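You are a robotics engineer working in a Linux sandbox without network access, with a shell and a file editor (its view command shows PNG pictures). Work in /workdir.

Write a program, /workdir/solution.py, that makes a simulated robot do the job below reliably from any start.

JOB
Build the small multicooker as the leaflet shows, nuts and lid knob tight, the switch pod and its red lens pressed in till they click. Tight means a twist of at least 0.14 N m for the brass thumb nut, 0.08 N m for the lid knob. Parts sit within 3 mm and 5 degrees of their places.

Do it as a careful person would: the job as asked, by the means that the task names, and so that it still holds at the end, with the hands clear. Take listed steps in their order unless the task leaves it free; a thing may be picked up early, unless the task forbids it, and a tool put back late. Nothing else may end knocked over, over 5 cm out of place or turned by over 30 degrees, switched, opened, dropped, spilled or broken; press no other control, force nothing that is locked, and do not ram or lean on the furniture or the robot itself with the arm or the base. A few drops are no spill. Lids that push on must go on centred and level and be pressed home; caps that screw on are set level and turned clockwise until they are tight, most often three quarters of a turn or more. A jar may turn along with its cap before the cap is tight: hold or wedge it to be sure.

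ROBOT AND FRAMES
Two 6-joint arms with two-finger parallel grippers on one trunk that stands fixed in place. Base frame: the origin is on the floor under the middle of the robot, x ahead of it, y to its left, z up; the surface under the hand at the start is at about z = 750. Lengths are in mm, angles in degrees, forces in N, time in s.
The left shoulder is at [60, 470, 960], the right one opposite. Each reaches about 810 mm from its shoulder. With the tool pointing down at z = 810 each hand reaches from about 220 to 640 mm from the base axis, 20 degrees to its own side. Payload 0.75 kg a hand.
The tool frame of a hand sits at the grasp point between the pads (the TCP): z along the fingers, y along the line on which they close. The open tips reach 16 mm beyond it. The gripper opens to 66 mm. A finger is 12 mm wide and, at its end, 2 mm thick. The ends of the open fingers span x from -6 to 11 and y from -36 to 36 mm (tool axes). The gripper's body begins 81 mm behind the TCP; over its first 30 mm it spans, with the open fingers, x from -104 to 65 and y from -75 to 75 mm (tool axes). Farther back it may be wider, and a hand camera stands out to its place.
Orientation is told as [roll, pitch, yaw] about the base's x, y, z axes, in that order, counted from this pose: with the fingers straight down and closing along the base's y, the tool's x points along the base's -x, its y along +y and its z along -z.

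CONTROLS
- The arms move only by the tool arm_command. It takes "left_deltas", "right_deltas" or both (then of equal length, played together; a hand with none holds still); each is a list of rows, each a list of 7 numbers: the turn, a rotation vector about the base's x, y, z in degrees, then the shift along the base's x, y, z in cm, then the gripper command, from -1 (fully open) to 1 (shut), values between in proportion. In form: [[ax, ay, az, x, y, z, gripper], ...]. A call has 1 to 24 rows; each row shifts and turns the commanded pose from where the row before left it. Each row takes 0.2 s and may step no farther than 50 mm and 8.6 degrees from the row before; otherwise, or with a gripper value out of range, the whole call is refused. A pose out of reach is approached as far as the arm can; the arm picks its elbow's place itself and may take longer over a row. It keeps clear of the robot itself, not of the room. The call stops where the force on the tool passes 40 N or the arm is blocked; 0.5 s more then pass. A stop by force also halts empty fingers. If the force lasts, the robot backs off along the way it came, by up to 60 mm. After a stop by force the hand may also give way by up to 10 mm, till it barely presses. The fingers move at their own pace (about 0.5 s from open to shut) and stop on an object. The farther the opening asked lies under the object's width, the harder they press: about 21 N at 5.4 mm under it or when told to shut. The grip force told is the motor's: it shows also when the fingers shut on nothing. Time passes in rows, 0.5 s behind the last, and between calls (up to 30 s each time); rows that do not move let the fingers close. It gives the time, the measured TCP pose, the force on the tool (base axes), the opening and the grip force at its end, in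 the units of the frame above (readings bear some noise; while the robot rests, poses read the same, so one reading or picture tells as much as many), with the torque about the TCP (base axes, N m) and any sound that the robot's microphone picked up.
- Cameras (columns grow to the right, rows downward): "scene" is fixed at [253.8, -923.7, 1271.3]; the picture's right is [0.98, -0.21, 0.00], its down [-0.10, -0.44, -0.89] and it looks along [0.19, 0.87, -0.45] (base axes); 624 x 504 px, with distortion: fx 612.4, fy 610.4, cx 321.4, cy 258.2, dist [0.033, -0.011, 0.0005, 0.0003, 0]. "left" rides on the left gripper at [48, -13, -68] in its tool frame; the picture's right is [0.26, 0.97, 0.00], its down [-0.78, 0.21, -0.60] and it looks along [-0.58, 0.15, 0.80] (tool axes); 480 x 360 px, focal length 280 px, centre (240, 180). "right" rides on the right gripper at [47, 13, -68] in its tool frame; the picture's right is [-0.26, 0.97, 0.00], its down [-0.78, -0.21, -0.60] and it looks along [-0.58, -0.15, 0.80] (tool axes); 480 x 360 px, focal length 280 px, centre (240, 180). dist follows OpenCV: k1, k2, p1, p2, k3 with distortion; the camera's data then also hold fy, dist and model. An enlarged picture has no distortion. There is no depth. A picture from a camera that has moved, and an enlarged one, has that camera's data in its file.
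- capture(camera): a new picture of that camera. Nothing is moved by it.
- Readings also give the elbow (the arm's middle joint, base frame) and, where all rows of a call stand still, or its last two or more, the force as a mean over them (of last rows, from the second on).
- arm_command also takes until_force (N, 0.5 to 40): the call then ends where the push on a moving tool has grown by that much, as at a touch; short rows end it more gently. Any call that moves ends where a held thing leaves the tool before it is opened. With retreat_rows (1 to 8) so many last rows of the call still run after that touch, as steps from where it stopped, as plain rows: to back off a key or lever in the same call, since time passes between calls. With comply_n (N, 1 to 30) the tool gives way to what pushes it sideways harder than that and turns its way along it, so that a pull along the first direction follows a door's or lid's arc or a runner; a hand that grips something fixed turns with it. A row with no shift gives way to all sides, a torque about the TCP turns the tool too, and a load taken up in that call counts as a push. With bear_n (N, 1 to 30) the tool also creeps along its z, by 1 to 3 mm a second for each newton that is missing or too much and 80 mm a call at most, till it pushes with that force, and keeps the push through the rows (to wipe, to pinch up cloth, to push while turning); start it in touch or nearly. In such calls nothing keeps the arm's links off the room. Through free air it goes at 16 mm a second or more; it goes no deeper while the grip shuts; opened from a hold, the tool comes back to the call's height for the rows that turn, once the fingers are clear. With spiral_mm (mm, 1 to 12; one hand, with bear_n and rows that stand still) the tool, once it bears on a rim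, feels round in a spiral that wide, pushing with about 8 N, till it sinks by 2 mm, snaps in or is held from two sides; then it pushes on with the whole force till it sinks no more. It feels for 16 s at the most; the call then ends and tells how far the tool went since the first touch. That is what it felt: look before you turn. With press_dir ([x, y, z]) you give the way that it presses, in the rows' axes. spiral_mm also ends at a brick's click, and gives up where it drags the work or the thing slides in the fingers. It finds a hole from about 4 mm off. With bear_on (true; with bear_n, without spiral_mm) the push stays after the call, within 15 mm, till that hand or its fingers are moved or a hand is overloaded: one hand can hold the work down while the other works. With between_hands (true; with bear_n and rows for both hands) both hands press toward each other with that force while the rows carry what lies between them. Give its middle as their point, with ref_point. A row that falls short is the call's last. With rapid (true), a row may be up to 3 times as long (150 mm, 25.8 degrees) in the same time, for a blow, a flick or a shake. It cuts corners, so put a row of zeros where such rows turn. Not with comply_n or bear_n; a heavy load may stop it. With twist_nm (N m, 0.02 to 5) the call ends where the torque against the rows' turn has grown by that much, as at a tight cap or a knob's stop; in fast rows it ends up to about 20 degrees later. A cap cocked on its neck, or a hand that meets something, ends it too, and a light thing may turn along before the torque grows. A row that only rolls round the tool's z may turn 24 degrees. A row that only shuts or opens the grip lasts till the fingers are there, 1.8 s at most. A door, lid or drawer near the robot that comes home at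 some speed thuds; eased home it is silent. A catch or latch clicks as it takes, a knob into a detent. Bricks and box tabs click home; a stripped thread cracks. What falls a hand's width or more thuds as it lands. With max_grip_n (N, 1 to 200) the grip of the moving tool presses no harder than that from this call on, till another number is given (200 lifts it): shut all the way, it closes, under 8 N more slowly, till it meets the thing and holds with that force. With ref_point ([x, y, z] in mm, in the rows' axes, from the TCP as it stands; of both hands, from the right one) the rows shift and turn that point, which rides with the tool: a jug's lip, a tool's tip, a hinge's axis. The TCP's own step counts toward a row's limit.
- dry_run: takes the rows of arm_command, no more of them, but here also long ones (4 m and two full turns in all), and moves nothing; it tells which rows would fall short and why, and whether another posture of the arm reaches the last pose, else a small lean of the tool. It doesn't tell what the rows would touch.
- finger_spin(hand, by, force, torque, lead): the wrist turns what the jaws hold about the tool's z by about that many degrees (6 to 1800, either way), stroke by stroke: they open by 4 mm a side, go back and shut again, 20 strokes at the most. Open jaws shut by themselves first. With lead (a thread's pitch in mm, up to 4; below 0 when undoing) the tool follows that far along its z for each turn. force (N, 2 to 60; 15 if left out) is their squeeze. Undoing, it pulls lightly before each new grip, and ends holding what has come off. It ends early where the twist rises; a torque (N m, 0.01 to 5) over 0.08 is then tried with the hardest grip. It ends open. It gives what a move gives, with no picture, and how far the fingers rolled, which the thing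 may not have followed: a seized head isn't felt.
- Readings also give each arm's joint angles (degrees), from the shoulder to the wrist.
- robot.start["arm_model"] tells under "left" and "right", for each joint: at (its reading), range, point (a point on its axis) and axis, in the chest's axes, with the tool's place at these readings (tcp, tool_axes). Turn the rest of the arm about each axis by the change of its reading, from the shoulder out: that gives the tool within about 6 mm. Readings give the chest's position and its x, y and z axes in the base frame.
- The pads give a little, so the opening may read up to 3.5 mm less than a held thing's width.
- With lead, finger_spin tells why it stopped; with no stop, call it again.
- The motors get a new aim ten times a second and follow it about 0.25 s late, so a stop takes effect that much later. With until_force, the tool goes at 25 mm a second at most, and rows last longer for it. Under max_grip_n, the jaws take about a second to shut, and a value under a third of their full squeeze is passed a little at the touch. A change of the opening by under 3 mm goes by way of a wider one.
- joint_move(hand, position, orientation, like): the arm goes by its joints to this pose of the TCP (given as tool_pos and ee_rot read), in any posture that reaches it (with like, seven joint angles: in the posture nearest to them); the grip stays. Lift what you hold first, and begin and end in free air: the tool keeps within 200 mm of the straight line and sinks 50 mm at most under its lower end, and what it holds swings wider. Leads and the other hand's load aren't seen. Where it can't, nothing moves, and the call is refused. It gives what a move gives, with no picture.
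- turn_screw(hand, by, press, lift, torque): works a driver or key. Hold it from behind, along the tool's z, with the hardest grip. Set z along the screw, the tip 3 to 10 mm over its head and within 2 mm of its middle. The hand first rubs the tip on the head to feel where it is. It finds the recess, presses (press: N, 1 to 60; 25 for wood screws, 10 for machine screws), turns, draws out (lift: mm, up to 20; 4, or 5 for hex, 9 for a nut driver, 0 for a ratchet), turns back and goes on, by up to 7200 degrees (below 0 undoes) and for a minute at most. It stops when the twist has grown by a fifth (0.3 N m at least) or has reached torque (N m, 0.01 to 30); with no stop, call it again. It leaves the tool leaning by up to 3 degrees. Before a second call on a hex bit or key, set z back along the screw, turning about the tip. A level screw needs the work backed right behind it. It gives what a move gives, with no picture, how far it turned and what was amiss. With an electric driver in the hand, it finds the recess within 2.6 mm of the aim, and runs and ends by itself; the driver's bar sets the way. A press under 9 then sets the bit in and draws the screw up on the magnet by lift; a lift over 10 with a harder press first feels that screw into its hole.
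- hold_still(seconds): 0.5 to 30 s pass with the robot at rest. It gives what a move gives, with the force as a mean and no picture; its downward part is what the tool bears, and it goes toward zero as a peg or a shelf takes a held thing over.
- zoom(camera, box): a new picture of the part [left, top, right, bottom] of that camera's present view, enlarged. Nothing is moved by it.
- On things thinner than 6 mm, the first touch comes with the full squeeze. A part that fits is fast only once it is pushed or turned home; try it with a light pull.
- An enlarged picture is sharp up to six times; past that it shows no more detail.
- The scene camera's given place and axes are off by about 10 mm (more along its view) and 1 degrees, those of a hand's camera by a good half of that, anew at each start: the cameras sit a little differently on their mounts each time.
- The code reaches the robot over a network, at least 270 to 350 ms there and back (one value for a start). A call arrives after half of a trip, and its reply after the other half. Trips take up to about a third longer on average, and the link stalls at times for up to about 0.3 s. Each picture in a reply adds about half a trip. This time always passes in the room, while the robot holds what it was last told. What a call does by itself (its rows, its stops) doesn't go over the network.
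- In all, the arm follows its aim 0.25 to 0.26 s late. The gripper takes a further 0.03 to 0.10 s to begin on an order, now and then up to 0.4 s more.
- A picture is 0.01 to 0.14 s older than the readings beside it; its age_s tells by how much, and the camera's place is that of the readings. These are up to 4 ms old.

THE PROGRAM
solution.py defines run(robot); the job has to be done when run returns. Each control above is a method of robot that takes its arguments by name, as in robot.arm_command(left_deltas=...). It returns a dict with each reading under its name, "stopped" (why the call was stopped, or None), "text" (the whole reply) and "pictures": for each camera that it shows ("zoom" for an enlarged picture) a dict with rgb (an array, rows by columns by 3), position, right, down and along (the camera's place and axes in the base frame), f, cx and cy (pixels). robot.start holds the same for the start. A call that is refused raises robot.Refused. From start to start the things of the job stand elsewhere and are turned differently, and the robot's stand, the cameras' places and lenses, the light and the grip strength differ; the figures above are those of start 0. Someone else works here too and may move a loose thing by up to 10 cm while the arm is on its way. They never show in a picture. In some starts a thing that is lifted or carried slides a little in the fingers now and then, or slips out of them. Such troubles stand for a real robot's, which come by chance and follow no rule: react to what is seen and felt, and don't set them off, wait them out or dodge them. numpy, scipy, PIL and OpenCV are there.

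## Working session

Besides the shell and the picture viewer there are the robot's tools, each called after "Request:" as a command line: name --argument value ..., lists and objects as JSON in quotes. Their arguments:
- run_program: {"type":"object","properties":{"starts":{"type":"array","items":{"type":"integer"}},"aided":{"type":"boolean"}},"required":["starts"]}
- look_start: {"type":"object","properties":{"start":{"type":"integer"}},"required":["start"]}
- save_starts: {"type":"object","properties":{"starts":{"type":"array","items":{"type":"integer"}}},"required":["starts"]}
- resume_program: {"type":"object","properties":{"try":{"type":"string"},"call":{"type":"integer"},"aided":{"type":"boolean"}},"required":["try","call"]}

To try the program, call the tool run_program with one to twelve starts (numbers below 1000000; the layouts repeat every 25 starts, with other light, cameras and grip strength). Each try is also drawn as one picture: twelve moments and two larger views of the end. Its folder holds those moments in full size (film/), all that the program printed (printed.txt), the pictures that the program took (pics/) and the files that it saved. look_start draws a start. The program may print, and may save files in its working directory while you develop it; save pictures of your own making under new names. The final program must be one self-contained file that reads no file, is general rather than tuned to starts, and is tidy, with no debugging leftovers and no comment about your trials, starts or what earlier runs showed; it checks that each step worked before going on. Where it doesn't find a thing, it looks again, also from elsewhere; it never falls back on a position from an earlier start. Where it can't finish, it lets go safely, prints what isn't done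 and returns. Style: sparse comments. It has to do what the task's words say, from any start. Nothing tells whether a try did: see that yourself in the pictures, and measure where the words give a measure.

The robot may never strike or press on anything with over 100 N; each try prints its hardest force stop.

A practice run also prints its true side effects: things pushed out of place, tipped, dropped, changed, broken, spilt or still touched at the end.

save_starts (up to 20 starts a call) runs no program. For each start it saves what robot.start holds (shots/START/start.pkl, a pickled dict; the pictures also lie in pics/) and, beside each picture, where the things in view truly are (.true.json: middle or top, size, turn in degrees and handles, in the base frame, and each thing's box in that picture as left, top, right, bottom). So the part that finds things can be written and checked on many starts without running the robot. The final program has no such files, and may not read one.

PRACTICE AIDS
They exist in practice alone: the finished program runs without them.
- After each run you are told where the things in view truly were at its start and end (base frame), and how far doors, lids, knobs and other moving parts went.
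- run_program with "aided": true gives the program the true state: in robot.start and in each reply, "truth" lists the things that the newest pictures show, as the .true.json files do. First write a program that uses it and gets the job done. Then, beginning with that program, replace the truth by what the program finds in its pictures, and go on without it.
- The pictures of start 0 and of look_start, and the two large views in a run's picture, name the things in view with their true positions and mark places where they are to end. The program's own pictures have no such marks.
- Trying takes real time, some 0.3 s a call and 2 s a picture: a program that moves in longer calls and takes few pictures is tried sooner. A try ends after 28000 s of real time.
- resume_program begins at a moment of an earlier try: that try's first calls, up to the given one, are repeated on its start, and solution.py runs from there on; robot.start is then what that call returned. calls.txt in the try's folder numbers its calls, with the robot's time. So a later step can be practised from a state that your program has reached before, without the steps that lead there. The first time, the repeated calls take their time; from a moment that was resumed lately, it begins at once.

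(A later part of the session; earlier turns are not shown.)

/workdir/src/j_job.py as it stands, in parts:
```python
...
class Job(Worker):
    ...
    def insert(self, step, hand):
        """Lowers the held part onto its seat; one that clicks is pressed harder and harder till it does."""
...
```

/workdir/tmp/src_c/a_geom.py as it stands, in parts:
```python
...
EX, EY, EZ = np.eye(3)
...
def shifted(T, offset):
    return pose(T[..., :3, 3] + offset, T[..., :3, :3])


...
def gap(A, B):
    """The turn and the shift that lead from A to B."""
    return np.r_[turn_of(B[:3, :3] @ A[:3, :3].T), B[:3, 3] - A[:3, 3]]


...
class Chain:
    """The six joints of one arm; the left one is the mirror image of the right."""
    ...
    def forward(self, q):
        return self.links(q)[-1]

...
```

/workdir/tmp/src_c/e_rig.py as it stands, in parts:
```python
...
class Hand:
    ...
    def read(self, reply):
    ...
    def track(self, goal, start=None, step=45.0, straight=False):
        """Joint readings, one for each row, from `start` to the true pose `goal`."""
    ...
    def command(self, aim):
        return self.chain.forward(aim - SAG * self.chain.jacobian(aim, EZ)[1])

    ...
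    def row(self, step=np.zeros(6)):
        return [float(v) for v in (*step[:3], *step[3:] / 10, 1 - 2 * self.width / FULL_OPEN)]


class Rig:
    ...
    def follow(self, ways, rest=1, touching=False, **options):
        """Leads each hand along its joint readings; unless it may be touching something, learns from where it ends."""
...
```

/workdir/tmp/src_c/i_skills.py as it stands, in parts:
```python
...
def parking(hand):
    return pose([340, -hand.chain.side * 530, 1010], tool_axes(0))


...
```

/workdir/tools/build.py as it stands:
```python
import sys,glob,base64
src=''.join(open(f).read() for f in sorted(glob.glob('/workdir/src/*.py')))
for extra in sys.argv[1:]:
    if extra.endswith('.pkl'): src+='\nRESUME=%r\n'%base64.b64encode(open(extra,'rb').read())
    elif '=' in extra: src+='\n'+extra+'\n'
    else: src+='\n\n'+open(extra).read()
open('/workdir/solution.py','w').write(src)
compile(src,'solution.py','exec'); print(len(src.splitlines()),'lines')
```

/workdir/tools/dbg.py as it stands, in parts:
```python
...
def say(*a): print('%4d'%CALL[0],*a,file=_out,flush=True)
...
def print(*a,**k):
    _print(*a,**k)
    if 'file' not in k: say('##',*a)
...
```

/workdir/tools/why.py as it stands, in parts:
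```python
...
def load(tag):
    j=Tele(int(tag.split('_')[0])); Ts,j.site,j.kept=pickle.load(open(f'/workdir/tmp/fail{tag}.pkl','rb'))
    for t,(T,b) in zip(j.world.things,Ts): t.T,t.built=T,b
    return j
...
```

```bash
cd /workdir && ls runs/040_start0 | head -30; sed -n 370,384p runs/040_start0/calls.txt | cut -c1-260; cat > tmp/jl.py <<'E'
import pickle,sys,numpy as np
np.set_printoptions(suppress=True,precision=1,linewidth=200)
J=pickle.load(open('runs/%s/joints.pkl'%sys.argv[1],'rb'))
a,b=int(sys.argv[2]),int(sys.argv[3])
for j in J:
    if a<=j['call']<=b: print(j['call'],j['hand'],'n',len(j['rows']),'q0',j['q0'],'want',j['at'],'got',j['q'],j['stopped'])
E
python tmp/jl.py 040_start0 372 392; echo; python tmp/jl.py 040_start2 275 292; echo; python tmp/jl.py 040_start11 152 168; echo;  python tmp/jl.py 040_start10 510 530; echo; python tmp/jl.py 040_start8 112 125; echo;  python tmp/jl.py 040_start9 92 106
```

```text
calls.txt
film
film.png
joints.pkl
log.pkl
pics
printed.txt
solution.py
state_106.pkl
state_124.pkl
state_142.pkl
state_158.pkl
state_24.pkl
state_253.pkl
state_358.pkl
state_383.pkl
state_393.pkl
state_402.pkl
state_412.pkl
state_422.pkl
state_431.pkl
state_440.pkl
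state_448.pkl
state_465.pkl
state_72.pkl
state_86.pkl
trace.txt
370 741.8 s arm_command
371 743.3 s arm_command
372 745.0 s arm_command
373 751.9 s arm_command
374 756.2 s arm_command
375 757.5 s arm_command
376 757.9 s capture
377 758.5 s zoom
378 760.1 s arm_command
379 761.3 s arm_command
380 762.6 s arm_command
381 766.0 s arm_command
382 767.6 s arm_command
383 768.7 s arm_command
384 772.5 s arm_command
372 right n 3 q0 [60.4 37.1 85.3 -0.7 58.3 54.4] want [60.4 33.  83.3 -0.7 64.8 54.6] got [60.4 33.  83.3 -0.7 64.6 54.4] None
373 right n 19 q0 [60.4 33.  83.3 -0.7 64.6 54.4] want [-11.6 -12.9 113.8  -1.2  79.9 -17.1] got [-11.7 -13.3 113.8  -1.2  80.  -17.1] None
375 left n 25 q0 [-12.7 -13.4 114.3  -0.1  80.5 -14.3] want [65.3 53.1 45.2  0.  83.3  3.8] got [ 60.4  47.   33.2  -0.  102.1   2.5] None
378 left n 11 q0 [ 60.4  47.   33.2  -0.  102.1   2.5] want [65.5 56.1 47.5 -0.1 77.9  4. ] got [ 58.9  50.7  14.3  -0.1 115.7   2.5] None
379 left n 16 q0 [ 58.9  50.7  14.3  -0.1 115.7   2.5] want [65.5 56.1 47.5 -0.1 77.9  4. ] got [ 58.9  50.7  14.1  -0.1 116.3   2.5] None
381 left n 36 q0 [ 58.9  50.7  14.1  -0.1 116.3   2.5] want [65.5 57.6 48.2 -0.1 75.8  4. ] got [60.8 43.6 43.6 -0.  92.6  3. ] None
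383 left n 24 q0 [60.8 43.6 43.6 -0.  92.6  3. ] want [65.5 57.6 48.2 -0.1 75.8  4. ] got [ 58.5  47.6  16.1   0.2 115.8   3. ] None
385 left n 24 q0 [ 58.5  47.6  16.1   0.2 115.8   3. ] want [65.5 53.5 44.5 -0.2 83.6 79. ] got [ 58.5  48.1  15.    0.2 117.1   3. ] None
388 left n 20 q0 [ 58.5  48.1  15.    0.2 117.1   3. ] want [65.4 56.2 47.3  0.1 78.1 78.9] got [ 58.4  48.1  15.3   0.2 117.4   0.9] None
389 left n 20 q0 [ 58.4  48.1  15.3   0.2 117.4   0.9] want [65.4 56.2 47.3  0.1 78.1 78.9] got [ 58.4  48.1  15.3   0.1 117.8  -0.7] None
391 left n 43 q0 [ 58.4  48.1  15.3   0.1 117.8  -0.7] want [65.4 57.7 48.   0.1 76.  78.9] got [62.1 42.  49.3 -0.8 88.  39.4] None

277 left n 9 q0 [ 68.6  21.5 103.2   2.4  53.8 -76.7] want [  70.    22.7  103.6    1.5   52.  -104.9] got [  70.    22.7  103.8    1.4   51.9 -104.4] None
280 left n 3 q0 [  70.    22.7  103.8    1.4   51.9 -104.4] want [  70.    27.8  105.     1.    45.7 -104.4] got [  70.    26.   104.8    1.4   47.6 -104.4] None
281 left n 1 q0 [  70.    26.   104.8    1.4   47.6 -104.4] want [  70.    27.8  105.     1.    45.7 -104.4] got [  70.    26.1  104.8    1.4   47.6 -104.4] None
282 left n 4 q0 [  70.    26.1  104.8    1.4   47.6 -104.4] want [  70.    30.1  105.3    0.8   43.  -104.3] got [  70.    26.1  104.8    1.4   47.6 -104.4] None
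283 left n 4 q0 [  70.    26.1  104.8    1.4   47.6 -104.4] want [  70.    30.1  105.3    0.8   43.  -104.2] got [  70.    26.2  104.9    1.2   47.9 -104.6] None
284 left n 6 q0 [  70.    26.2  104.9    1.2   47.9 -104.6] want [  70.    22.8  103.5    1.3   52.2 -104.8] got [  70.2   20.2  102.7    1.6   56.4 -105.1] None
287 left n 4 q0 [  70.2   20.2  102.7    1.6   56.4 -105.1] want [  69.7   27.7  105.3    1.8   45.4 -105.3] got [  69.8   26.5  104.9    1.6   48.9 -105.3] None
288 left n 1 q0 [  69.8   26.5  104.9    1.6   48.9 -105.3] want [  69.8   27.7  105.3    1.6   45.4 -105.1] got [  69.6   26.6  105.3    2.1   47.9 -105.4] None
289 left n 4 q0 [  69.6   26.6  105.3    2.1   47.9 -105.4] want [  69.6   30.   105.5    2.    42.8 -105.5] got [  69.6   26.7  105.3    2.    47.9 -105.4] None
290 left n 4 q0 [  69.6   26.7  105.3    2.    47.9 -105.4] want [  69.6   30.   105.5    2.    42.8 -105.5] got [  69.6   26.7  105.3    2.1   49.4 -105.4] None
291 left n 6 q0 [  69.6   26.7  105.3    2.1   49.4 -105.4] want [  69.7   22.6  103.8    1.9   51.9 -105.4] got [  69.7   20.9  102.6    2.1   57.6 -104.8] None

154 right n 8 q0 [  66.4   18.9  111.7    7.1   45.2 -125.8] want [  62.9   17.5  113.8   11.5   51.2 -107.7] got [  62.8   17.3  113.9   11.5   51.1 -107.5] None
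157 right n 3 q0 [  62.8   17.3  113.9   11.5   51.1 -107.5] want [  62.8   23.1  115.2   14.3   44.4 -110.6] got [  62.8   21.5  114.9   12.9   46.6 -109.4] None
158 right n 1 q0 [  62.8   21.5  114.9   12.9   46.6 -109.4] want [  62.8   23.1  115.2   14.3   44.4 -110.6] got [  62.8   21.5  114.9   12.9   46.6 -109.4] None
159 right n 4 q0 [  62.8   21.5  114.9   12.9   46.6 -109.4] want [  63.1   25.7  115.6   15.    41.5 -111.2] got [  62.8   21.5  114.9   12.9   46.6 -109.4] None
160 right n 4 q0 [  62.8   21.5  114.9   12.9   46.6 -109.4] want [  63.1   25.7  115.6   15.    41.5 -111.2] got [  62.6   21.1  115.    12.9   48.6 -109.3] None
161 right n 8 q0 [  62.6   21.1  115.    12.9   48.6 -109.3] want [ 62.   16.4 115.6  13.5  48.8 -95.1] got [ 61.6  12.4 114.2  12.8  55.4 -94.3] None
164 right n 4 q0 [ 61.6  12.4 114.2  12.8  55.4 -94.3] want [ 62.6  22.1 117.2  15.6  41.5 -97.1] got [ 61.9  13.4 116.3  13.6  54.  -94.7] None
165 right n 4 q0 [ 61.9  13.4 116.3  13.6  54.  -94.7] want [ 62.6  22.1 117.2  15.6  41.5 -97.1] got [ 62.2  13.3 116.4  14.4  55.3 -95.4] None
166 right n 11 q0 [ 62.2  13.3 116.4  14.4  55.3 -95.4] want [ 62.9  24.8 117.4  16.4  38.6 -97.9] got [ 62.4  13.  117.1  14.9  57.3 -96.4] None
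167 right n 12 q0 [ 62.4  13.  117.1  14.9  57.3 -96.4] want [ 62.9  24.8 117.4  16.4  38.6 -97.9] got [ 62.8  12.5 117.7  15.6  59.2 -96.7] None
168 right n 9 q0 [ 62.8  12.5 117.7  15.6  59.2 -96.7] want [ 61.4   7.  111.9  14.1  70.5 -95.2] got [ 62.    0.1 107.2  15.7  90.  -93.8] None

510 right n 3 q0 [54.  42.6 71.8  1.2 66.8 86.6] want [54.  38.5 70.2  1.4 72.7 86.6] got [54.  39.1 69.1  1.2 73.1 86.6] None
511 right n 19 q0 [54.  39.1 69.1  1.2 73.1 86.6] want [-13.  -12.5 112.9   2.3  80.9 -10.8] got [-13.  -12.8 113.5   2.4  80.7 -11. ] None
513 left n 24 q0 [-12.7 -13.5 114.   -1.5  79.8 -13.9] want [62.5 52.7 43.8 -5.5 77.9 32.1] got [ 57.1  53.1  12.7  -5.4 109.1  26.3] None
516 left n 14 q0 [ 57.1  53.1  12.7  -5.4 109.1  26.3] want [62.  55.4 46.5 -5.4 72.4 32.3] got [ 57.   52.9  12.4  -5.4 110.   26.3] None
517 left n 14 q0 [ 57.   52.9  12.4  -5.4 110.   26.3] want [62.  55.4 46.5 -5.4 72.4 32.3] got [ 57.   52.8  12.3  -5.5 110.3  26.3] None
519 left n 32 q0 [ 57.   52.8  12.3  -5.5 110.3  26.3] want [61.9 57.2 46.5 -5.4 70.6 32.4] got [57.4 45.7 36.8 -4.8 92.  28.6] None
521 left n 24 q0 [57.4 45.7 36.8 -4.8 92.  28.6] want [61.9 57.2 46.5 -5.4 70.6 32.4] got [ 54.5  52.6  15.   -6.5 118.   24.9] None
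522 left n 18 q0 [ 54.5  52.6  15.   -6.5 118.   24.9] want [62.2 52.2 44.7 -5.3 77.3 32.1] got [ 54.5  52.5  14.6  -6.7 118.2  24.9] None
525 left n 14 q0 [ 54.5  52.5  14.6  -6.7 118.2  24.9] want [62.  55.6 46.4 -5.4 72.6 32.2] got [ 54.3  52.7  13.3  -6.7 119.9  24.6] None
526 left n 15 q0 [ 54.3  52.7  13.3  -6.7 119.9  24.6] want [62.  55.6 46.4 -5.4 72.6 32.2] got [ 54.   51.8  16.   -6.7 118.9  24.4] None
528 left n 34 q0 [ 54.   51.8  16.   -6.7 118.9  24.4] want [61.9 57.3 46.4 -5.4 70.8 32.2] got [56.2 46.5 37.  -5.3 98.4 27.6] None
530 left n 25 q0 [56.2 46.5 37.  -5.3 98.4 27.6] want [61.9 57.3 46.4 -5.4 70.8 32.2] got [ 52.1  49.9  24.6  -7.9 123.7  23.2] None

114 right n 14 q0 [41.3 41.  65.3 -8.6 76.4 60.9] want [ 80.2  23.4 125.6 -81.3  49.1 136.8] got [ 80.   22.5 125.8 -80.5  49.4 135.8] None
117 right n 3 q0 [ 80.   22.5 125.8 -80.5  49.4 135.8] want [ 77.   30.6 123.9 -90.   46.8 144.8] got [ 80.   22.5 125.8 -80.7  49.2 135.8] None
118 right n 3 q0 [ 80.   22.5 125.8 -80.7  49.2 135.8] want [ 77.   30.6 123.9 -90.   46.8 144.8] got [ 79.8  22.8 125.6 -80.4  48.5 135.7] None
119 right n 8 q0 [ 79.8  22.8 125.6 -80.4  48.5 135.7] want [ 75.4  33.4 122.9 -93.1  45.9 147. ] got [ 76.6  26.6 123.9 -84.2  45.8 138.7] None
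120 right n 5 q0 [ 76.6  26.6 123.9 -84.2  45.8 138.7] want [ 75.4  33.4 122.9 -93.1  45.9 147. ] got [ 75.9  27.8 123.5 -85.9  45.9 140.4] None
121 right n 8 q0 [ 75.9  27.8 123.5 -85.9  45.9 140.4] want [ 81.1  18.8 125.1 -75.9  51.  132.3] got [ 80.9  14.7 124.4 -70.1  52.8 126.6] None
122 right n 6 q0 [ 80.9  14.7 124.4 -70.1  52.8 126.6] want [ 80.9  24.1 125.7 -82.7  50.  138.9] got [ 81.   20.  125.4 -76.9  50.8 133.2] None
125 right n 4 q0 [ 81.   20.  125.4 -76.9  50.8 133.2] want [ 77.1  30.7 124.  -90.3  46.9 145.2] got [ 77.2  27.4 124.  -85.3  46.7 140.4] None

92 left n 21 q0 [53.9 56.7 38.3 -0.6 80.  -7.6] want [-11.1 -12.8 113.3  -1.5  79.7 -12.3] got [-10.  -14.  113.6  -1.6  79.3 -11.1] None
94 right n 30 q0 [-12.9 -13.4 114.4  -0.5  79.7 -11.8] want [ 52.4  57.   38.5  -0.3  85.8 -96.5] got [ 47.4  49.6  46.    0.   81.6 -90.1] None
97 right n 5 q0 [ 47.4  49.6  46.    0.   81.6 -90.1] want [ 51.6  59.5  41.9   1.4  80.  -97.6] got [ 47.8  52.6  48.9   1.7  76.  -92. ] None
98 right n 3 q0 [ 47.8  52.6  48.9   1.7  76.  -92. ] want [ 51.6  59.5  41.9   1.4  80.  -97.6] got [ 49.1  53.4  48.6   1.6  76.6 -93.3] None
99 right n 7 q0 [ 49.1  53.4  48.6   1.6  76.6 -93.3] want [ 51.7  60.9  42.6   1.4  77.9 -97.7] got [ 50.2  55.3  49.7   1.4  74.5 -94.4] None
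100 right n 4 q0 [ 50.2  55.3  49.7   1.4  74.5 -94.4] want [ 51.7  60.9  42.6   1.4  77.9 -97.7] got [ 51.4  56.2  49.1   1.4  75.2 -95.2] None
101 right n 8 q0 [ 51.4  56.2  49.1   1.4  75.2 -95.2] want [ 51.2  52.3  45.1   1.4  83.1 -95.1] got [ 51.1  49.6  49.2   1.4  82.1 -93.7] None
103 right n 32 q0 [ 51.1  49.6  49.2   1.4  82.1 -93.7] want [51.  57.1 38.4  1.4 85.6 96.9] got [50.8 52.8 45.5  1.  82.3 98.5] None
106 right n 3 q0 [50.8 52.8 45.5  1.  82.3 98.5] want [51.5 59.4 41.9  0.1 79.8 97.5] got [51.6 56.8 46.9 -0.1 78.  98.4] None
```

```bash
cd /workdir && cat src/a_geom.py | sed -n 60,151p
```

```text
    return pose(T[..., :3, 3] + offset, T[..., :3, :3])


def nudged(T, step, pivot=None):
    """T turned by step[:3] (degrees) about the pivot, then shifted by step[3:]."""
    pivot = T[:3, 3] if pivot is None else pivot
    R = rotvec(step[:3])
    return pose(R @ (T[:3, 3] - pivot) + pivot + step[3:], R @ T[:3, :3])


def gap(A, B):
    """The turn and the shift that lead from A to B."""
    return np.r_[turn_of(B[:3, :3] @ A[:3, :3].T), B[:3, 3] - A[:3, 3]]


def norm(v):
    return np.sqrt(np.einsum("...k,...k->...", v, v))


def unit(v):
    return v / np.maximum(norm(v), 1e-9)[..., None]


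def wrap(degrees, period=360.0):
    return (degrees + period / 2) % period - period / 2


def heading(v):
    return np.degrees(np.arctan2(v[..., 1], v[..., 0]))


def tilt_of(T):
    return np.degrees(np.arccos(np.clip(T[..., 2, 2], -1, 1)))


def upright(T, z):
    """T set level at this height."""
    return pose(np.r_[T[:2, 3], z], rot(2, heading(T[:3, 0])))


def tool_axes(yaw, lean=0.0):
    """Fingers down, closing across the heading `yaw`, their tips leaning that way by `lean`."""
    return rot(2, yaw) @ rot(1, 180.0 - np.asarray(lean, float))


# ---------------------------------------------------------------- kinematics

UPPER, UPPER_BEND, FORE, HAND = 305.94, 11.31, 300.0, 199.7
JOINT_LOW = np.array([-170, -100, 16, -165, 10, -170.0])
JOINT_HIGH = np.array([170, 70, 170, 165, 122, 170.0])


class Chain:
    """The six joints of one arm; the left one is the mirror image of the right."""

    def __init__(self, side, shoulder):
        self.side, self.shoulder = side, np.asarray(shoulder, float)

    def links(self, q):
        q = np.moveaxis(np.asarray(q, float), -1, 0)
        waist = rot(2, self.side * q[0])
        fore = waist @ rot(1, q[1] + q[2])
        elbow = self.shoulder + UPPER * (waist @ rot(1, q[1] + UPPER_BEND))[..., 2]
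        wrist = elbow + FORE * fore[..., 2]
        rolled = fore @ rot(2, self.side * q[3])
        R = rolled @ rot(1, q[4]) @ rot(2, self.side * q[5])
        return waist, fore, rolled, elbow, wrist, pose(wrist + HAND * R[..., 2], R)

    def forward(self, q):
        return self.links(q)[-1]

    def inverse(self, T):
        """Joint angles for the tool poses T; an arm too short gets an elbow angle under its limit."""
        R = T[..., :3, :3]
        d = T[..., :3, 3] - HAND * R[..., 2] - self.shoulder
        reach = norm(d)
        bend = np.arccos(np.clip((reach ** 2 - UPPER ** 2 - FORE ** 2) / (2 * UPPER * FORE), -1, 1))
        upper = np.arctan2(norm(d[..., :2]), d[..., 2]) - np.arctan2(FORE * np.sin(bend), UPPER + FORE * np.cos(bend))
        waist, lift, elbow = heading(d), np.degrees(upper) - UPPER_BEND, np.degrees(bend) + UPPER_BEND
        M = np.swapaxes(rot(2, waist) @ rot(1, lift + elbow), -1, -2) @ R
        roll, spin = heading(M[..., :, 2]), np.degrees(np.arctan2(M[..., 2, 1], -M[..., 2, 0]))
        return np.stack([self.side * waist, lift, elbow, self.side * roll, tilt_of(M), self.side * spin], -1)

    def jacobian(self, q, point):
        """Turn (degrees) and shift of `point` (mm) per degree of each joint, and the joints' load."""
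        waist, fore, rolled, elbow, wrist, T = self.links(q)
        axes = np.array([self.side * EZ, waist[:, 1], waist[:, 1], self.side * fore[:, 2], rolled[:, 1],
                         self.side * T[:3, 2]])
        pivots = np.array([self.shoulder, self.shoulder, elbow, wrist, wrist, wrist])
        masses = [(0.8, (self.shoulder + elbow) / 2, 2), (0.8, (elbow + wrist) / 2, 3), (0.9, wrist + 80 * T[:3, 2], 6)]
        load = sum(-0.00981 * m * (np.arange(6) < n) * np.sum(np.cross(c - pivots, EZ) * axes, 1) for m, c, n in masses)
        return np.c_[axes, np.radians(np.cross(axes, point - pivots))].T, load
```

View /workdir/runs/040_start0/film.png

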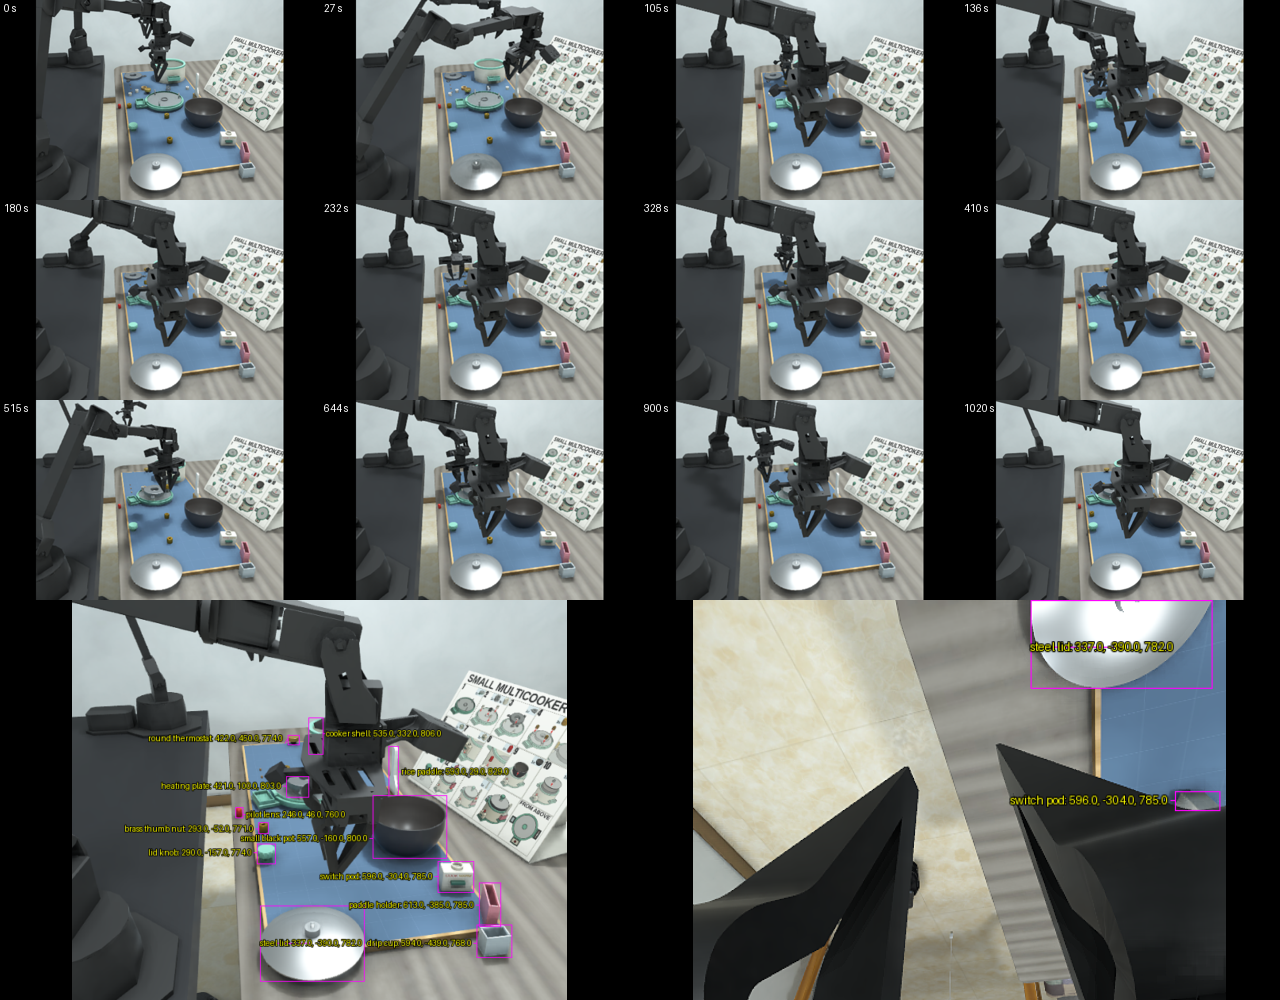

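```bash
cd /workdir && cat > tmp/dry1.py <<'E'
def main(job):
    rig=job.rig; L,R=job.hands
    rig.follow({h:h.track(parking(h)) for h in job.hands})
    def dry(h,q):
        T=h.chain.forward(np.array(q,float)); c=h.command(h.aim)
        up=shifted(T,EZ*max(0,950-T[2,3]))
        rows=[h.row(gap(c,up)),h.row(gap(up,T))]
        r=rig.robot.dry_run(**{h.name+'_deltas':rows})
        say(h.name,q,T[:3,3].round(),r['text'],{k:v for k,v in r.items() if k not in('text','pictures')})
    dry(L,[65.3,53.1,45.2,0,83.3,3.8])
    dry(L,[65.5,57.6,48.2,0,75.8,4])
    dry(L,[70,30.1,105.3,0.8,43,-104.3])
    dry(R,[63.1,25.7,115.6,15,41.5,-111.2])
    dry(L,[62.5,52.7,43.8,-5.5,77.9,32.1])
    dry(R,[75.4,33.4,122.9,-93.1,45.9,147])
    dry(R,[52.4,57,38.5,-0.3,85.8,-96.5])
    h=L
    r=rig.follow({h:h.track(h.chain.forward(np.array([65.3,43.1,45.2,0,93.3,3.8])))})
    say(h.q,rig.reply['text'])
    r=rig.follow({h:h.track(h.chain.forward(np.array([65.3,53.1,45.2,0,83.3,3.8])))})
    say(h.q,rig.reply['text'])
E
python tools/build.py tools/dbg.py tmp/dry1.py
```

```text
2546 lines
```

Request:
run_program --starts '[0]'

```text
start 0: the program ran to its end; ended at 11 s after 10 calls; force stops 0; side effects: none; picture: runs/041_start0/film.png
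truly, at the start (base frame, mm): ceramic spacer middle [336.0, 174.0, 769.0], turned -58.0 degrees; ceramic spacer middle [300.0, 142.0, 769.0], turned -96.0 degrees; ceramic spacer middle [590.0, 161.0, 769.0], turned 115.0 degrees; coil spring middle [495.0, 175.0, 770.0], turned 6.0 degrees; heating plate middle [348.0, 380.0, 769.0], turned -90.0 degrees; round thermostat middle [387.0, 153.0, 774.0], turned 61.0 degrees; cooker shell middle [535.0, 332.0, 806.0], turned -90.0 degrees; small black pot middle [557.0, -160.0, 800.0], turned -166.0 degrees; steel lid middle [337.0, -390.0, 782.0], turned -115.0 degrees; drip cup middle [594.0, -439.0, 768.0], turned -92.0 degrees; paddle holder middle [613.0, -385.0, 785.0], turned -19.0 degrees; rice paddle middle [593.0, 29.0, 829.0], turned -90.0 degrees; brass thumb nut middle [430.0, -95.0, 771.0], turned 12.0 degrees; brass thumb nut middle [288.0, 22.0, 771.0], turned -64.0 degrees; brass thumb nut middle [406.0, -258.0, 771.0], turned 176.0 degrees; switch pod middle [596.0, -304.0, 785.0], turned -12.0 degrees
truly, at the end (base frame, mm): ceramic spacer middle [300.0, 142.0, 769.0], turned -96.0 degrees; ceramic spacer middle [590.0, 161.0, 769.0], turned 115.0 degrees; coil spring middle [495.0, 175.0, 770.0], turned 6.0 degrees; heating plate middle [348.0, 380.0, 769.0], turned -90.0 degrees; round thermostat middle [387.0, 153.0, 774.0], turned 61.0 degrees; cooker shell middle [535.0, 332.0, 806.0], turned -90.0 degrees; small black pot middle [557.0, -160.0, 800.0], turned -166.0 degrees; steel lid middle [337.0, -390.0, 782.0], turned -115.0 degrees; drip cup middle [594.0, -439.0, 768.0], turned -92.0 degrees; paddle holder middle [613.0, -385.0, 785.0], turned -19.0 degrees; rice paddle middle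 [593.0, 29.0, 829.0], turned -90.0 degrees; brass thumb nut middle [288.0, 22.0, 771.0], turned -64.0 degrees; switch pod middle [596.0, -304.0, 785.0], turned -12.0 degrees; pilot lens middle [246.0, 46.0, 760.0], turned 139.0 degrees; lid knob middle [290.0, -157.0, 774.0], turned 53.0 degrees; cooker base middle [424.0, 30.0, 785.0], turned -90.0 degrees
done 0 calls 10 t=11 cpu=3 wall=10
```

```bash
cd /workdir && cat runs/041_start0/trace.txt | cut -c1-700
```

```text
   2 left [65.3, 53.1, 45.2, 0, 83.3, 3.8] [297. -45. 849.] every row is in reach {'stopped': None, 'every row is in reach': ''}
   3 left [65.5, 57.6, 48.2, 0, 75.8, 4] [296. -47. 789.] every row is in reach {'stopped': None, 'every row is in reach': ''}
   4 left [70, 30.1, 105.3, 0.8, 43, -104.3] [201.  76. 776.] left hand would fall short: row 2 (row 2: the arm would meet the robot's body; short by 29.0 mm and 0.0 degrees; no clear posture reaches the last pose from here; it does with the tool turned by [-2.0, 15.0, 0.0] degrees about the base axes) {'stopped': None, 'left hand would fall short': "row 2 (row 2: the arm would meet the robot's body; short by 29.0 mm and 0.0 degrees; no clear posture reaches the last pose from here; it does with the tool turned by [-2.0, 15.0, 0.0] degrees about the base axes)"}
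   5 right [63.1, 25.7, 115.6, 15, 41.5, -111.2] [ 195. -129.  774.] right hand would fall short: row 2 (row 2: the arm would meet the robot's body; short by 69.0 mm and 0.0 degrees; no clear posture reaches the last pose from here; it does with the tool turned by [-14.0, 26.0, 4.0] degrees about the base axes) {'stopped': None, 'right hand would fall short': "row 2 (row 2: the arm would meet the robot's body; short by 69.0 mm and 0.0 degrees; no clear posture reaches the last pose from here; it does with the tool turned by [-14.0, 26.0, 4.0] degrees about the base axes)"}
   6 left [62.5, 52.7, 43.8, -5.5, 77.9, 32.1] [350. -47. 862.] every row is in reach {'stopped': None, 'every row is in reach': ''}
   7 right [75.4, 33.4, 122.9, -93.1, 45.9, 147] [ 299. -120.  779.] right hand would fall short: row 2 (row 2: the arm would meet the robot's body; short by 5.0 mm and 0.0 degrees; another posture of the arm reaches the last pose) {'stopped': None, 'right hand would fall short': "row 2 (row 2: the arm would meet the robot's body; short by 5.0 mm and 0.0 degrees; another posture of the arm reaches the last pose)"}
   8 right [52.4, 57, 38.5, -0.3, 85.8, -96.5] [414. -12. 845.] right hand would fall short: row 1 (row 1: the arm is stretched; short by 8.0 mm and 2.0 degrees; another posture of the arm reaches the last pose) {'stopped': None, 'right hand would fall short': 'row 1 (row 1: the arm is stretched; short by 8.0 mm and 2.0 degrees; another posture of the arm reaches the last pose)'}
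   9 [65.8 43.2 44.5  0.1 93.9  4.2] time_s: 9.4
left_tool_pos: [282.6, -25.3, 950.4]
left_ee_rot: [0.1, 1.6, -61.6]
left_contact_force: [-3.5, 9.3, -2.2]
left_wrist_torque: [-0.08, 0.01, -0.04]
left_opening: 66.2
left_grasp_force: 0.0
left_joint angles: [65.8, 43.2, 0.0, 44.5, 0.1, 93.9, 4.2]
left_elbow: [161.0, 242.8, 1139.0]
right_tool_pos: [338.9, -528.3, 1007.2]
right_ee_rot: [0.0, 0.0, 0.1]
right_contact_force: [2.9, -0.4, -0.2]
right_wrist_torque: [0.01, 0.05, -0.07]
right_opening: 66.0
right_grasp_force: 0.0
right_joint angles: [-11.8, -12.9, 0.0, 114.2, 0.0, 78.8, -12.0]
right_elbow: [50.2, -468.9, 1266.4]
left joints allow a turn about the tool's z of: [180.0, -170.0]
chest position: [-0.1, 0.0, 960.1]
chest axes: [[1.0, 0.0, 0.0], [0.0, 1.0, 0.0], [0.0, 0.0, 1.0]]
  10 [65.  53.3 44.7  0.  83.8  3.9] time_s: 11.1
left_tool_pos: [299.5, -43.9, 849.7]
left_ee_rot: [0.1, 1.7, -61.0]
left_contact_force: [0.2, -0.4, 0.9]
left_wrist_torque: [0.07, 0.0, 0.07]
left_opening: 66.2
left_grasp_force: 0.0
left_joint angles: [65.0, 53.3, 0.0, 44.7, 0.0, 83.8, 3.9]
left_elbow: [179.1, 219.9, 1089.8]
right_tool_pos: [338.9, -528.4, 1007.1]
right_ee_rot: [0.0, 0.0, 0.1]
right_contact_force: [2.6, 0.1, 0.2]
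right_wrist_torque: [-0.02, 0.02, -0.05]
right_opening: 66.0
right_grasp_force: 0.0
right_joint angles: [-11.8, -13.0, 0.0, 114.2, 0.0, 78.7, -12.0]
right_elbow: [50.2, -468.9, 1266.4]
left joints allow a turn about the tool's z of: [170.0, -170.0]
chest position: [-0.1, 0.0, 960.1]
chest axes: [[1.0, 0.0, 0.0], [0.0, 1.0, 0.0], [0.0, 0.0, 1.0]]
```

```bash
cd /workdir && cat > tmp/jw.py <<'E'
import pickle,sys,numpy as np
sys.path.insert(0,'/workdir')
np.set_printoptions(suppress=True,precision=1,linewidth=200)
import importlib.util
src=open('src/a_geom.py').read(); exec(src)
J=pickle.load(open('runs/%s/joints.pkl'%sys.argv[1],'rb'))
for j in J:
    if j['call'] in map(int,sys.argv[2:]):
        side=-1 if j['hand']=='left' else 1
        c=Chain(side,[60,-470*side,960])
        print(j['call'],j['hand'],j['aim0'],j['q'],j['t'])
        for q,r in zip(j['way'],j['rows']): print('  ',q,c.forward(q)[:3,3].round(),np.array(r))
E
python tmp/jw.py 040_start0 375; python tmp/jw.py 040_start9 94 | tail -16;  python tmp/jw.py 040_start10 513 | tail -12
```

```text
375 left [-12.7 -13.7 114.2   0.1  80.8 -14.3] [ 60.4  47.   33.2  -0.  102.1   2.5] 757.5
   [-12.7 -13.4 114.3  -0.1  80.5 -14.3] [ 332.  531. 1009.] [0.  0.  0.  0.  0.  0.  0.1]
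   [-12.7 -13.4 114.3  -0.1  80.5 -14.3] [ 332.  531. 1009.] [0.  0.  0.  0.  0.  0.  0.1]
   [ -7.1  -8.5 106.9  -0.1  83.  -13. ] [ 365.  508. 1022.] [-0.   0.3 -4.3  3.6 -2.5  1.   0.1]
   [ -1.5  -3.6  99.5  -0.1  85.5 -11.7] [ 394.  479. 1032.] [ 0.  -0.1 -4.3  2.9 -2.9  1.1  0.1]
   [  3.9   1.2  92.3  -0.   87.9 -10.5] [ 420.  446. 1040.] [ 0.  -0.1 -4.2  2.5 -3.4  0.9  0.1]
   [ 9.2  5.9 85.3 -0.  90.2 -9.2] [ 440.  409. 1046.] [ 0.  -0.1 -4.1  2.  -3.7  0.7  0.1]
   [14.3 10.4 78.5 -0.  92.5 -8. ] [ 455.  369. 1050.] [ 0.  -0.1 -4.   1.5 -4.   0.5  0.1]
   [19.4 14.9 71.8 -0.  94.8 -6.9] [ 465.  328. 1052.] [-0.  -0.1 -3.9  0.9 -4.2  0.3  0.1]
   [24.3 19.3 65.2 -0.  97.  -5.7] [ 469.  285. 1053.] [-0.  -0.1 -3.8  0.3 -4.2  0.1  0.1]
   [29.2 23.5 58.8 -0.  99.2 -4.6] [ 468.  242. 1051.] [-0.  -0.  -3.7 -0.2 -4.3 -0.1  0.1]
   [ 33.9  27.7  52.5  -0.  101.3  -3.5] [ 461.  200. 1049.] [-0.  -0.  -3.7 -0.7 -4.2 -0.2  0.1]
   [ 38.6  31.9  46.3  -0.  103.4  -2.4] [ 449.  160. 1045.] [-0.  -0.  -3.6 -1.2 -4.1 -0.3  0.1]
   [ 43.2  35.9  40.2   0.  105.4  -1.3] [ 432.  121. 1040.] [-0.  -0.  -3.5 -1.7 -3.9 -0.4  0.1]
   [ 47.7  39.9  34.2   0.  107.4  -0.3] [ 411.   84. 1034.] [-0.  -0.  -3.5 -2.2 -3.6 -0.6  0.1]
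   [ 52.2  43.9  28.3   0.  109.4   0.7] [ 386.   50. 1027.] [-0.  -0.  -3.4 -2.6 -3.3 -0.7  0.1]
   [ 56.6  47.8  22.4   0.  111.4   1.8] [ 357.   20. 1019.] [-0.  -0.  -3.4 -2.9 -3.  -0.7  0.1]
   [ 61.   51.6  16.6   0.  113.4   2.8] [ 325.   -7. 1011.] [-0.  -0.  -3.4 -3.2 -2.7 -0.8  0.1]
   [ 65.3  55.4  16.    0.  115.3   3.8] [286. -23. 978.] [ 2.3  1.1 -1.7 -1.9 -0.8 -1.6  0.1]
   [ 65.3  55.4  16.    0.  115.3   3.8] [286. -23. 978.] [ 2.3  1.1 -1.7 -1.9 -0.8 -1.6  0.1]
   [ 65.3  51.1  29.4   0.  105.2   3.8] [289. -27. 952.] [-0.  -0.  -0.   0.   0.   0.   0.1]
   [65.3 50.3 35.8  0.  98.5  3.8] [291. -32. 926.] [-1.6 -0.7  0.   0.2 -0.4 -1.6  0.1]
   [65.3 50.7 40.1  0.  92.9  3.8] [293. -36. 901.] [-0.9 -0.4  0.   0.2 -0.6 -2.5  0.1]
   [65.3 51.6 43.1  0.  87.9  3.8] [295. -41. 875.] [ 0.4  0.2  0.   0.2 -0.4 -4.   0.1]
   [65.3 53.1 45.2  0.  83.3  3.8] [297. -45. 849.] [-0.9 -0.4  0.   0.2 -0.5 -2.6  0.1]
   [ 24.4  26.2  55.3  -0.4  99.5 -60.2] [ 497. -273. 1047.] [ 0.   0.   7.1  0.2  2.9 -0.1  0. ]
   [ 27.5  29.5  50.4  -0.4 101.2 -64.2] [ 496. -244. 1044.] [-0.  -0.   7.1 -0.1  2.9 -0.2  0. ]
   [ 30.6  32.8  45.5  -0.4 102.8 -68.2] [ 493. -215. 1041.] [-0.   0.   7.1 -0.4  2.9 -0.3  0. ]
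   [ 33.8  36.1  40.6  -0.4 104.5 -72.3] [ 487. -186. 1036.] [-0.   0.   7.1 -0.6  2.9 -0.4  0. ]
   [ 36.9  39.4  35.7  -0.3 106.1 -76.3] [ 479. -157. 1031.] [-0.   0.   7.1 -0.9  2.8 -0.5  0. ]
   [ 40.   42.7  30.7  -0.3 107.8 -80.3] [ 467. -130. 1025.] [-0.   0.   7.1 -1.1  2.8 -0.5  0. ]
   [ 43.1  46.   25.8  -0.3 109.4 -84.4] [ 454. -103. 1019.] [-0.   0.   7.1 -1.4  2.6 -0.6  0. ]
   [ 46.2  49.3  20.9  -0.3 111.1 -88.4] [ 437.  -78. 1012.] [-0.   0.   7.1 -1.6  2.5 -0.7  0. ]
   [ 49.3  52.6  16.   -0.3 112.8 -92.4] [ 419.  -54. 1004.] [-0.   0.   7.1 -1.9  2.4 -0.8  0. ]
   [ 52.4  55.9  16.   -0.3 114.4 -96.5] [393. -38. 973.] [-1.9  1.6  3.6 -1.3  0.8 -1.6  0. ]
   [ 52.4  55.9  16.   -0.3 114.4 -96.5] [393. -38. 973.] [-1.9  1.6  3.6 -1.3  0.8 -1.6  0. ]
   [ 52.4  52.8  27.2  -0.3 105.4 -96.5] [397. -33. 947.] [ 0. -0.  0.  0.  0.  0.  0.]
   [ 52.4  52.6  32.4  -0.3  99.3 -96.5] [401. -28. 921.] [ 1.3 -1.   0.   0.4  0.5 -1.6  0. ]
   [ 52.4  53.5  35.6  -0.3  94.3 -96.5] [405. -23. 896.] [ 0.8 -0.6  0.   0.5  0.6 -2.5  0. ]
   [ 52.4  55.   37.6  -0.3  89.8 -96.5] [409. -18. 870.] [-0.4  0.3  0.   0.4  0.5 -4.   0. ]
   [ 52.4  57.   38.5  -0.3  85.8 -96.5] [413. -12. 844.] [ 0.8 -0.6  0.   0.4  0.6 -2.5  0. ]
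   [36.7 31.7 46.4 -4.2 98.2 15. ] [ 481.  174. 1047.] [-0.4 -0.5 -1.7 -0.9 -4.2 -0.3 -0.8]
   [41.2 35.7 40.4 -4.4 99.8 17.6] [ 468.  133. 1042.] [-0.4 -0.4 -1.7 -1.3 -4.  -0.4 -0.8]
   [ 45.5  39.7  34.4  -4.7 101.5  20.1] [ 451.   95. 1036.] [-0.5 -0.4 -1.6 -1.8 -3.8 -0.5 -0.8]
   [ 49.8  43.7  28.5  -4.9 103.1  22.6] [ 429.   58. 1029.] [-0.5 -0.3 -1.6 -2.2 -3.6 -0.6 -0.8]
   [ 54.1  47.6  22.7  -5.1 104.6  25.1] [ 403.   25. 1021.] [-0.5 -0.3 -1.6 -2.6 -3.3 -0.7 -0.8]
   [ 58.3  51.4  16.9  -5.4 106.2  27.6] [ 374.   -5. 1013.] [-0.6 -0.2 -1.6 -2.9 -3.  -0.8 -0.8]
   [ 62.5  55.3  16.   -5.6 107.8  30. ] [339. -25. 979.] [ 1.8  1.  -0.8 -1.8 -1.  -1.7 -0.8]
   [ 62.5  55.3  16.   -5.6 107.8  30. ] [339. -25. 979.] [ 1.8  1.  -0.8 -1.8 -1.  -1.7 -0.8]
   [62.5 50.8 30.4 -5.4 96.6 30.8] [342. -31. 950.] [-0.   0.  -0.   0.   0.   0.  -0.8]
   [62.5 50.4 36.9 -5.4 89.4 31.3] [345. -36. 921.] [-1.7 -0.7 -0.4  0.2 -0.5 -1.9 -0.8]
   [62.5 51.1 41.1 -5.4 83.3 31.7] [348. -42. 892.] [-1.  -0.6 -0.2  0.4 -0.7 -2.9 -0.8]
   [62.5 52.7 43.8 -5.5 77.9 32.1] [350. -47. 863.] [ 0.2  0.1 -0.1  0.3 -0.5 -4.4 -0.8]
```

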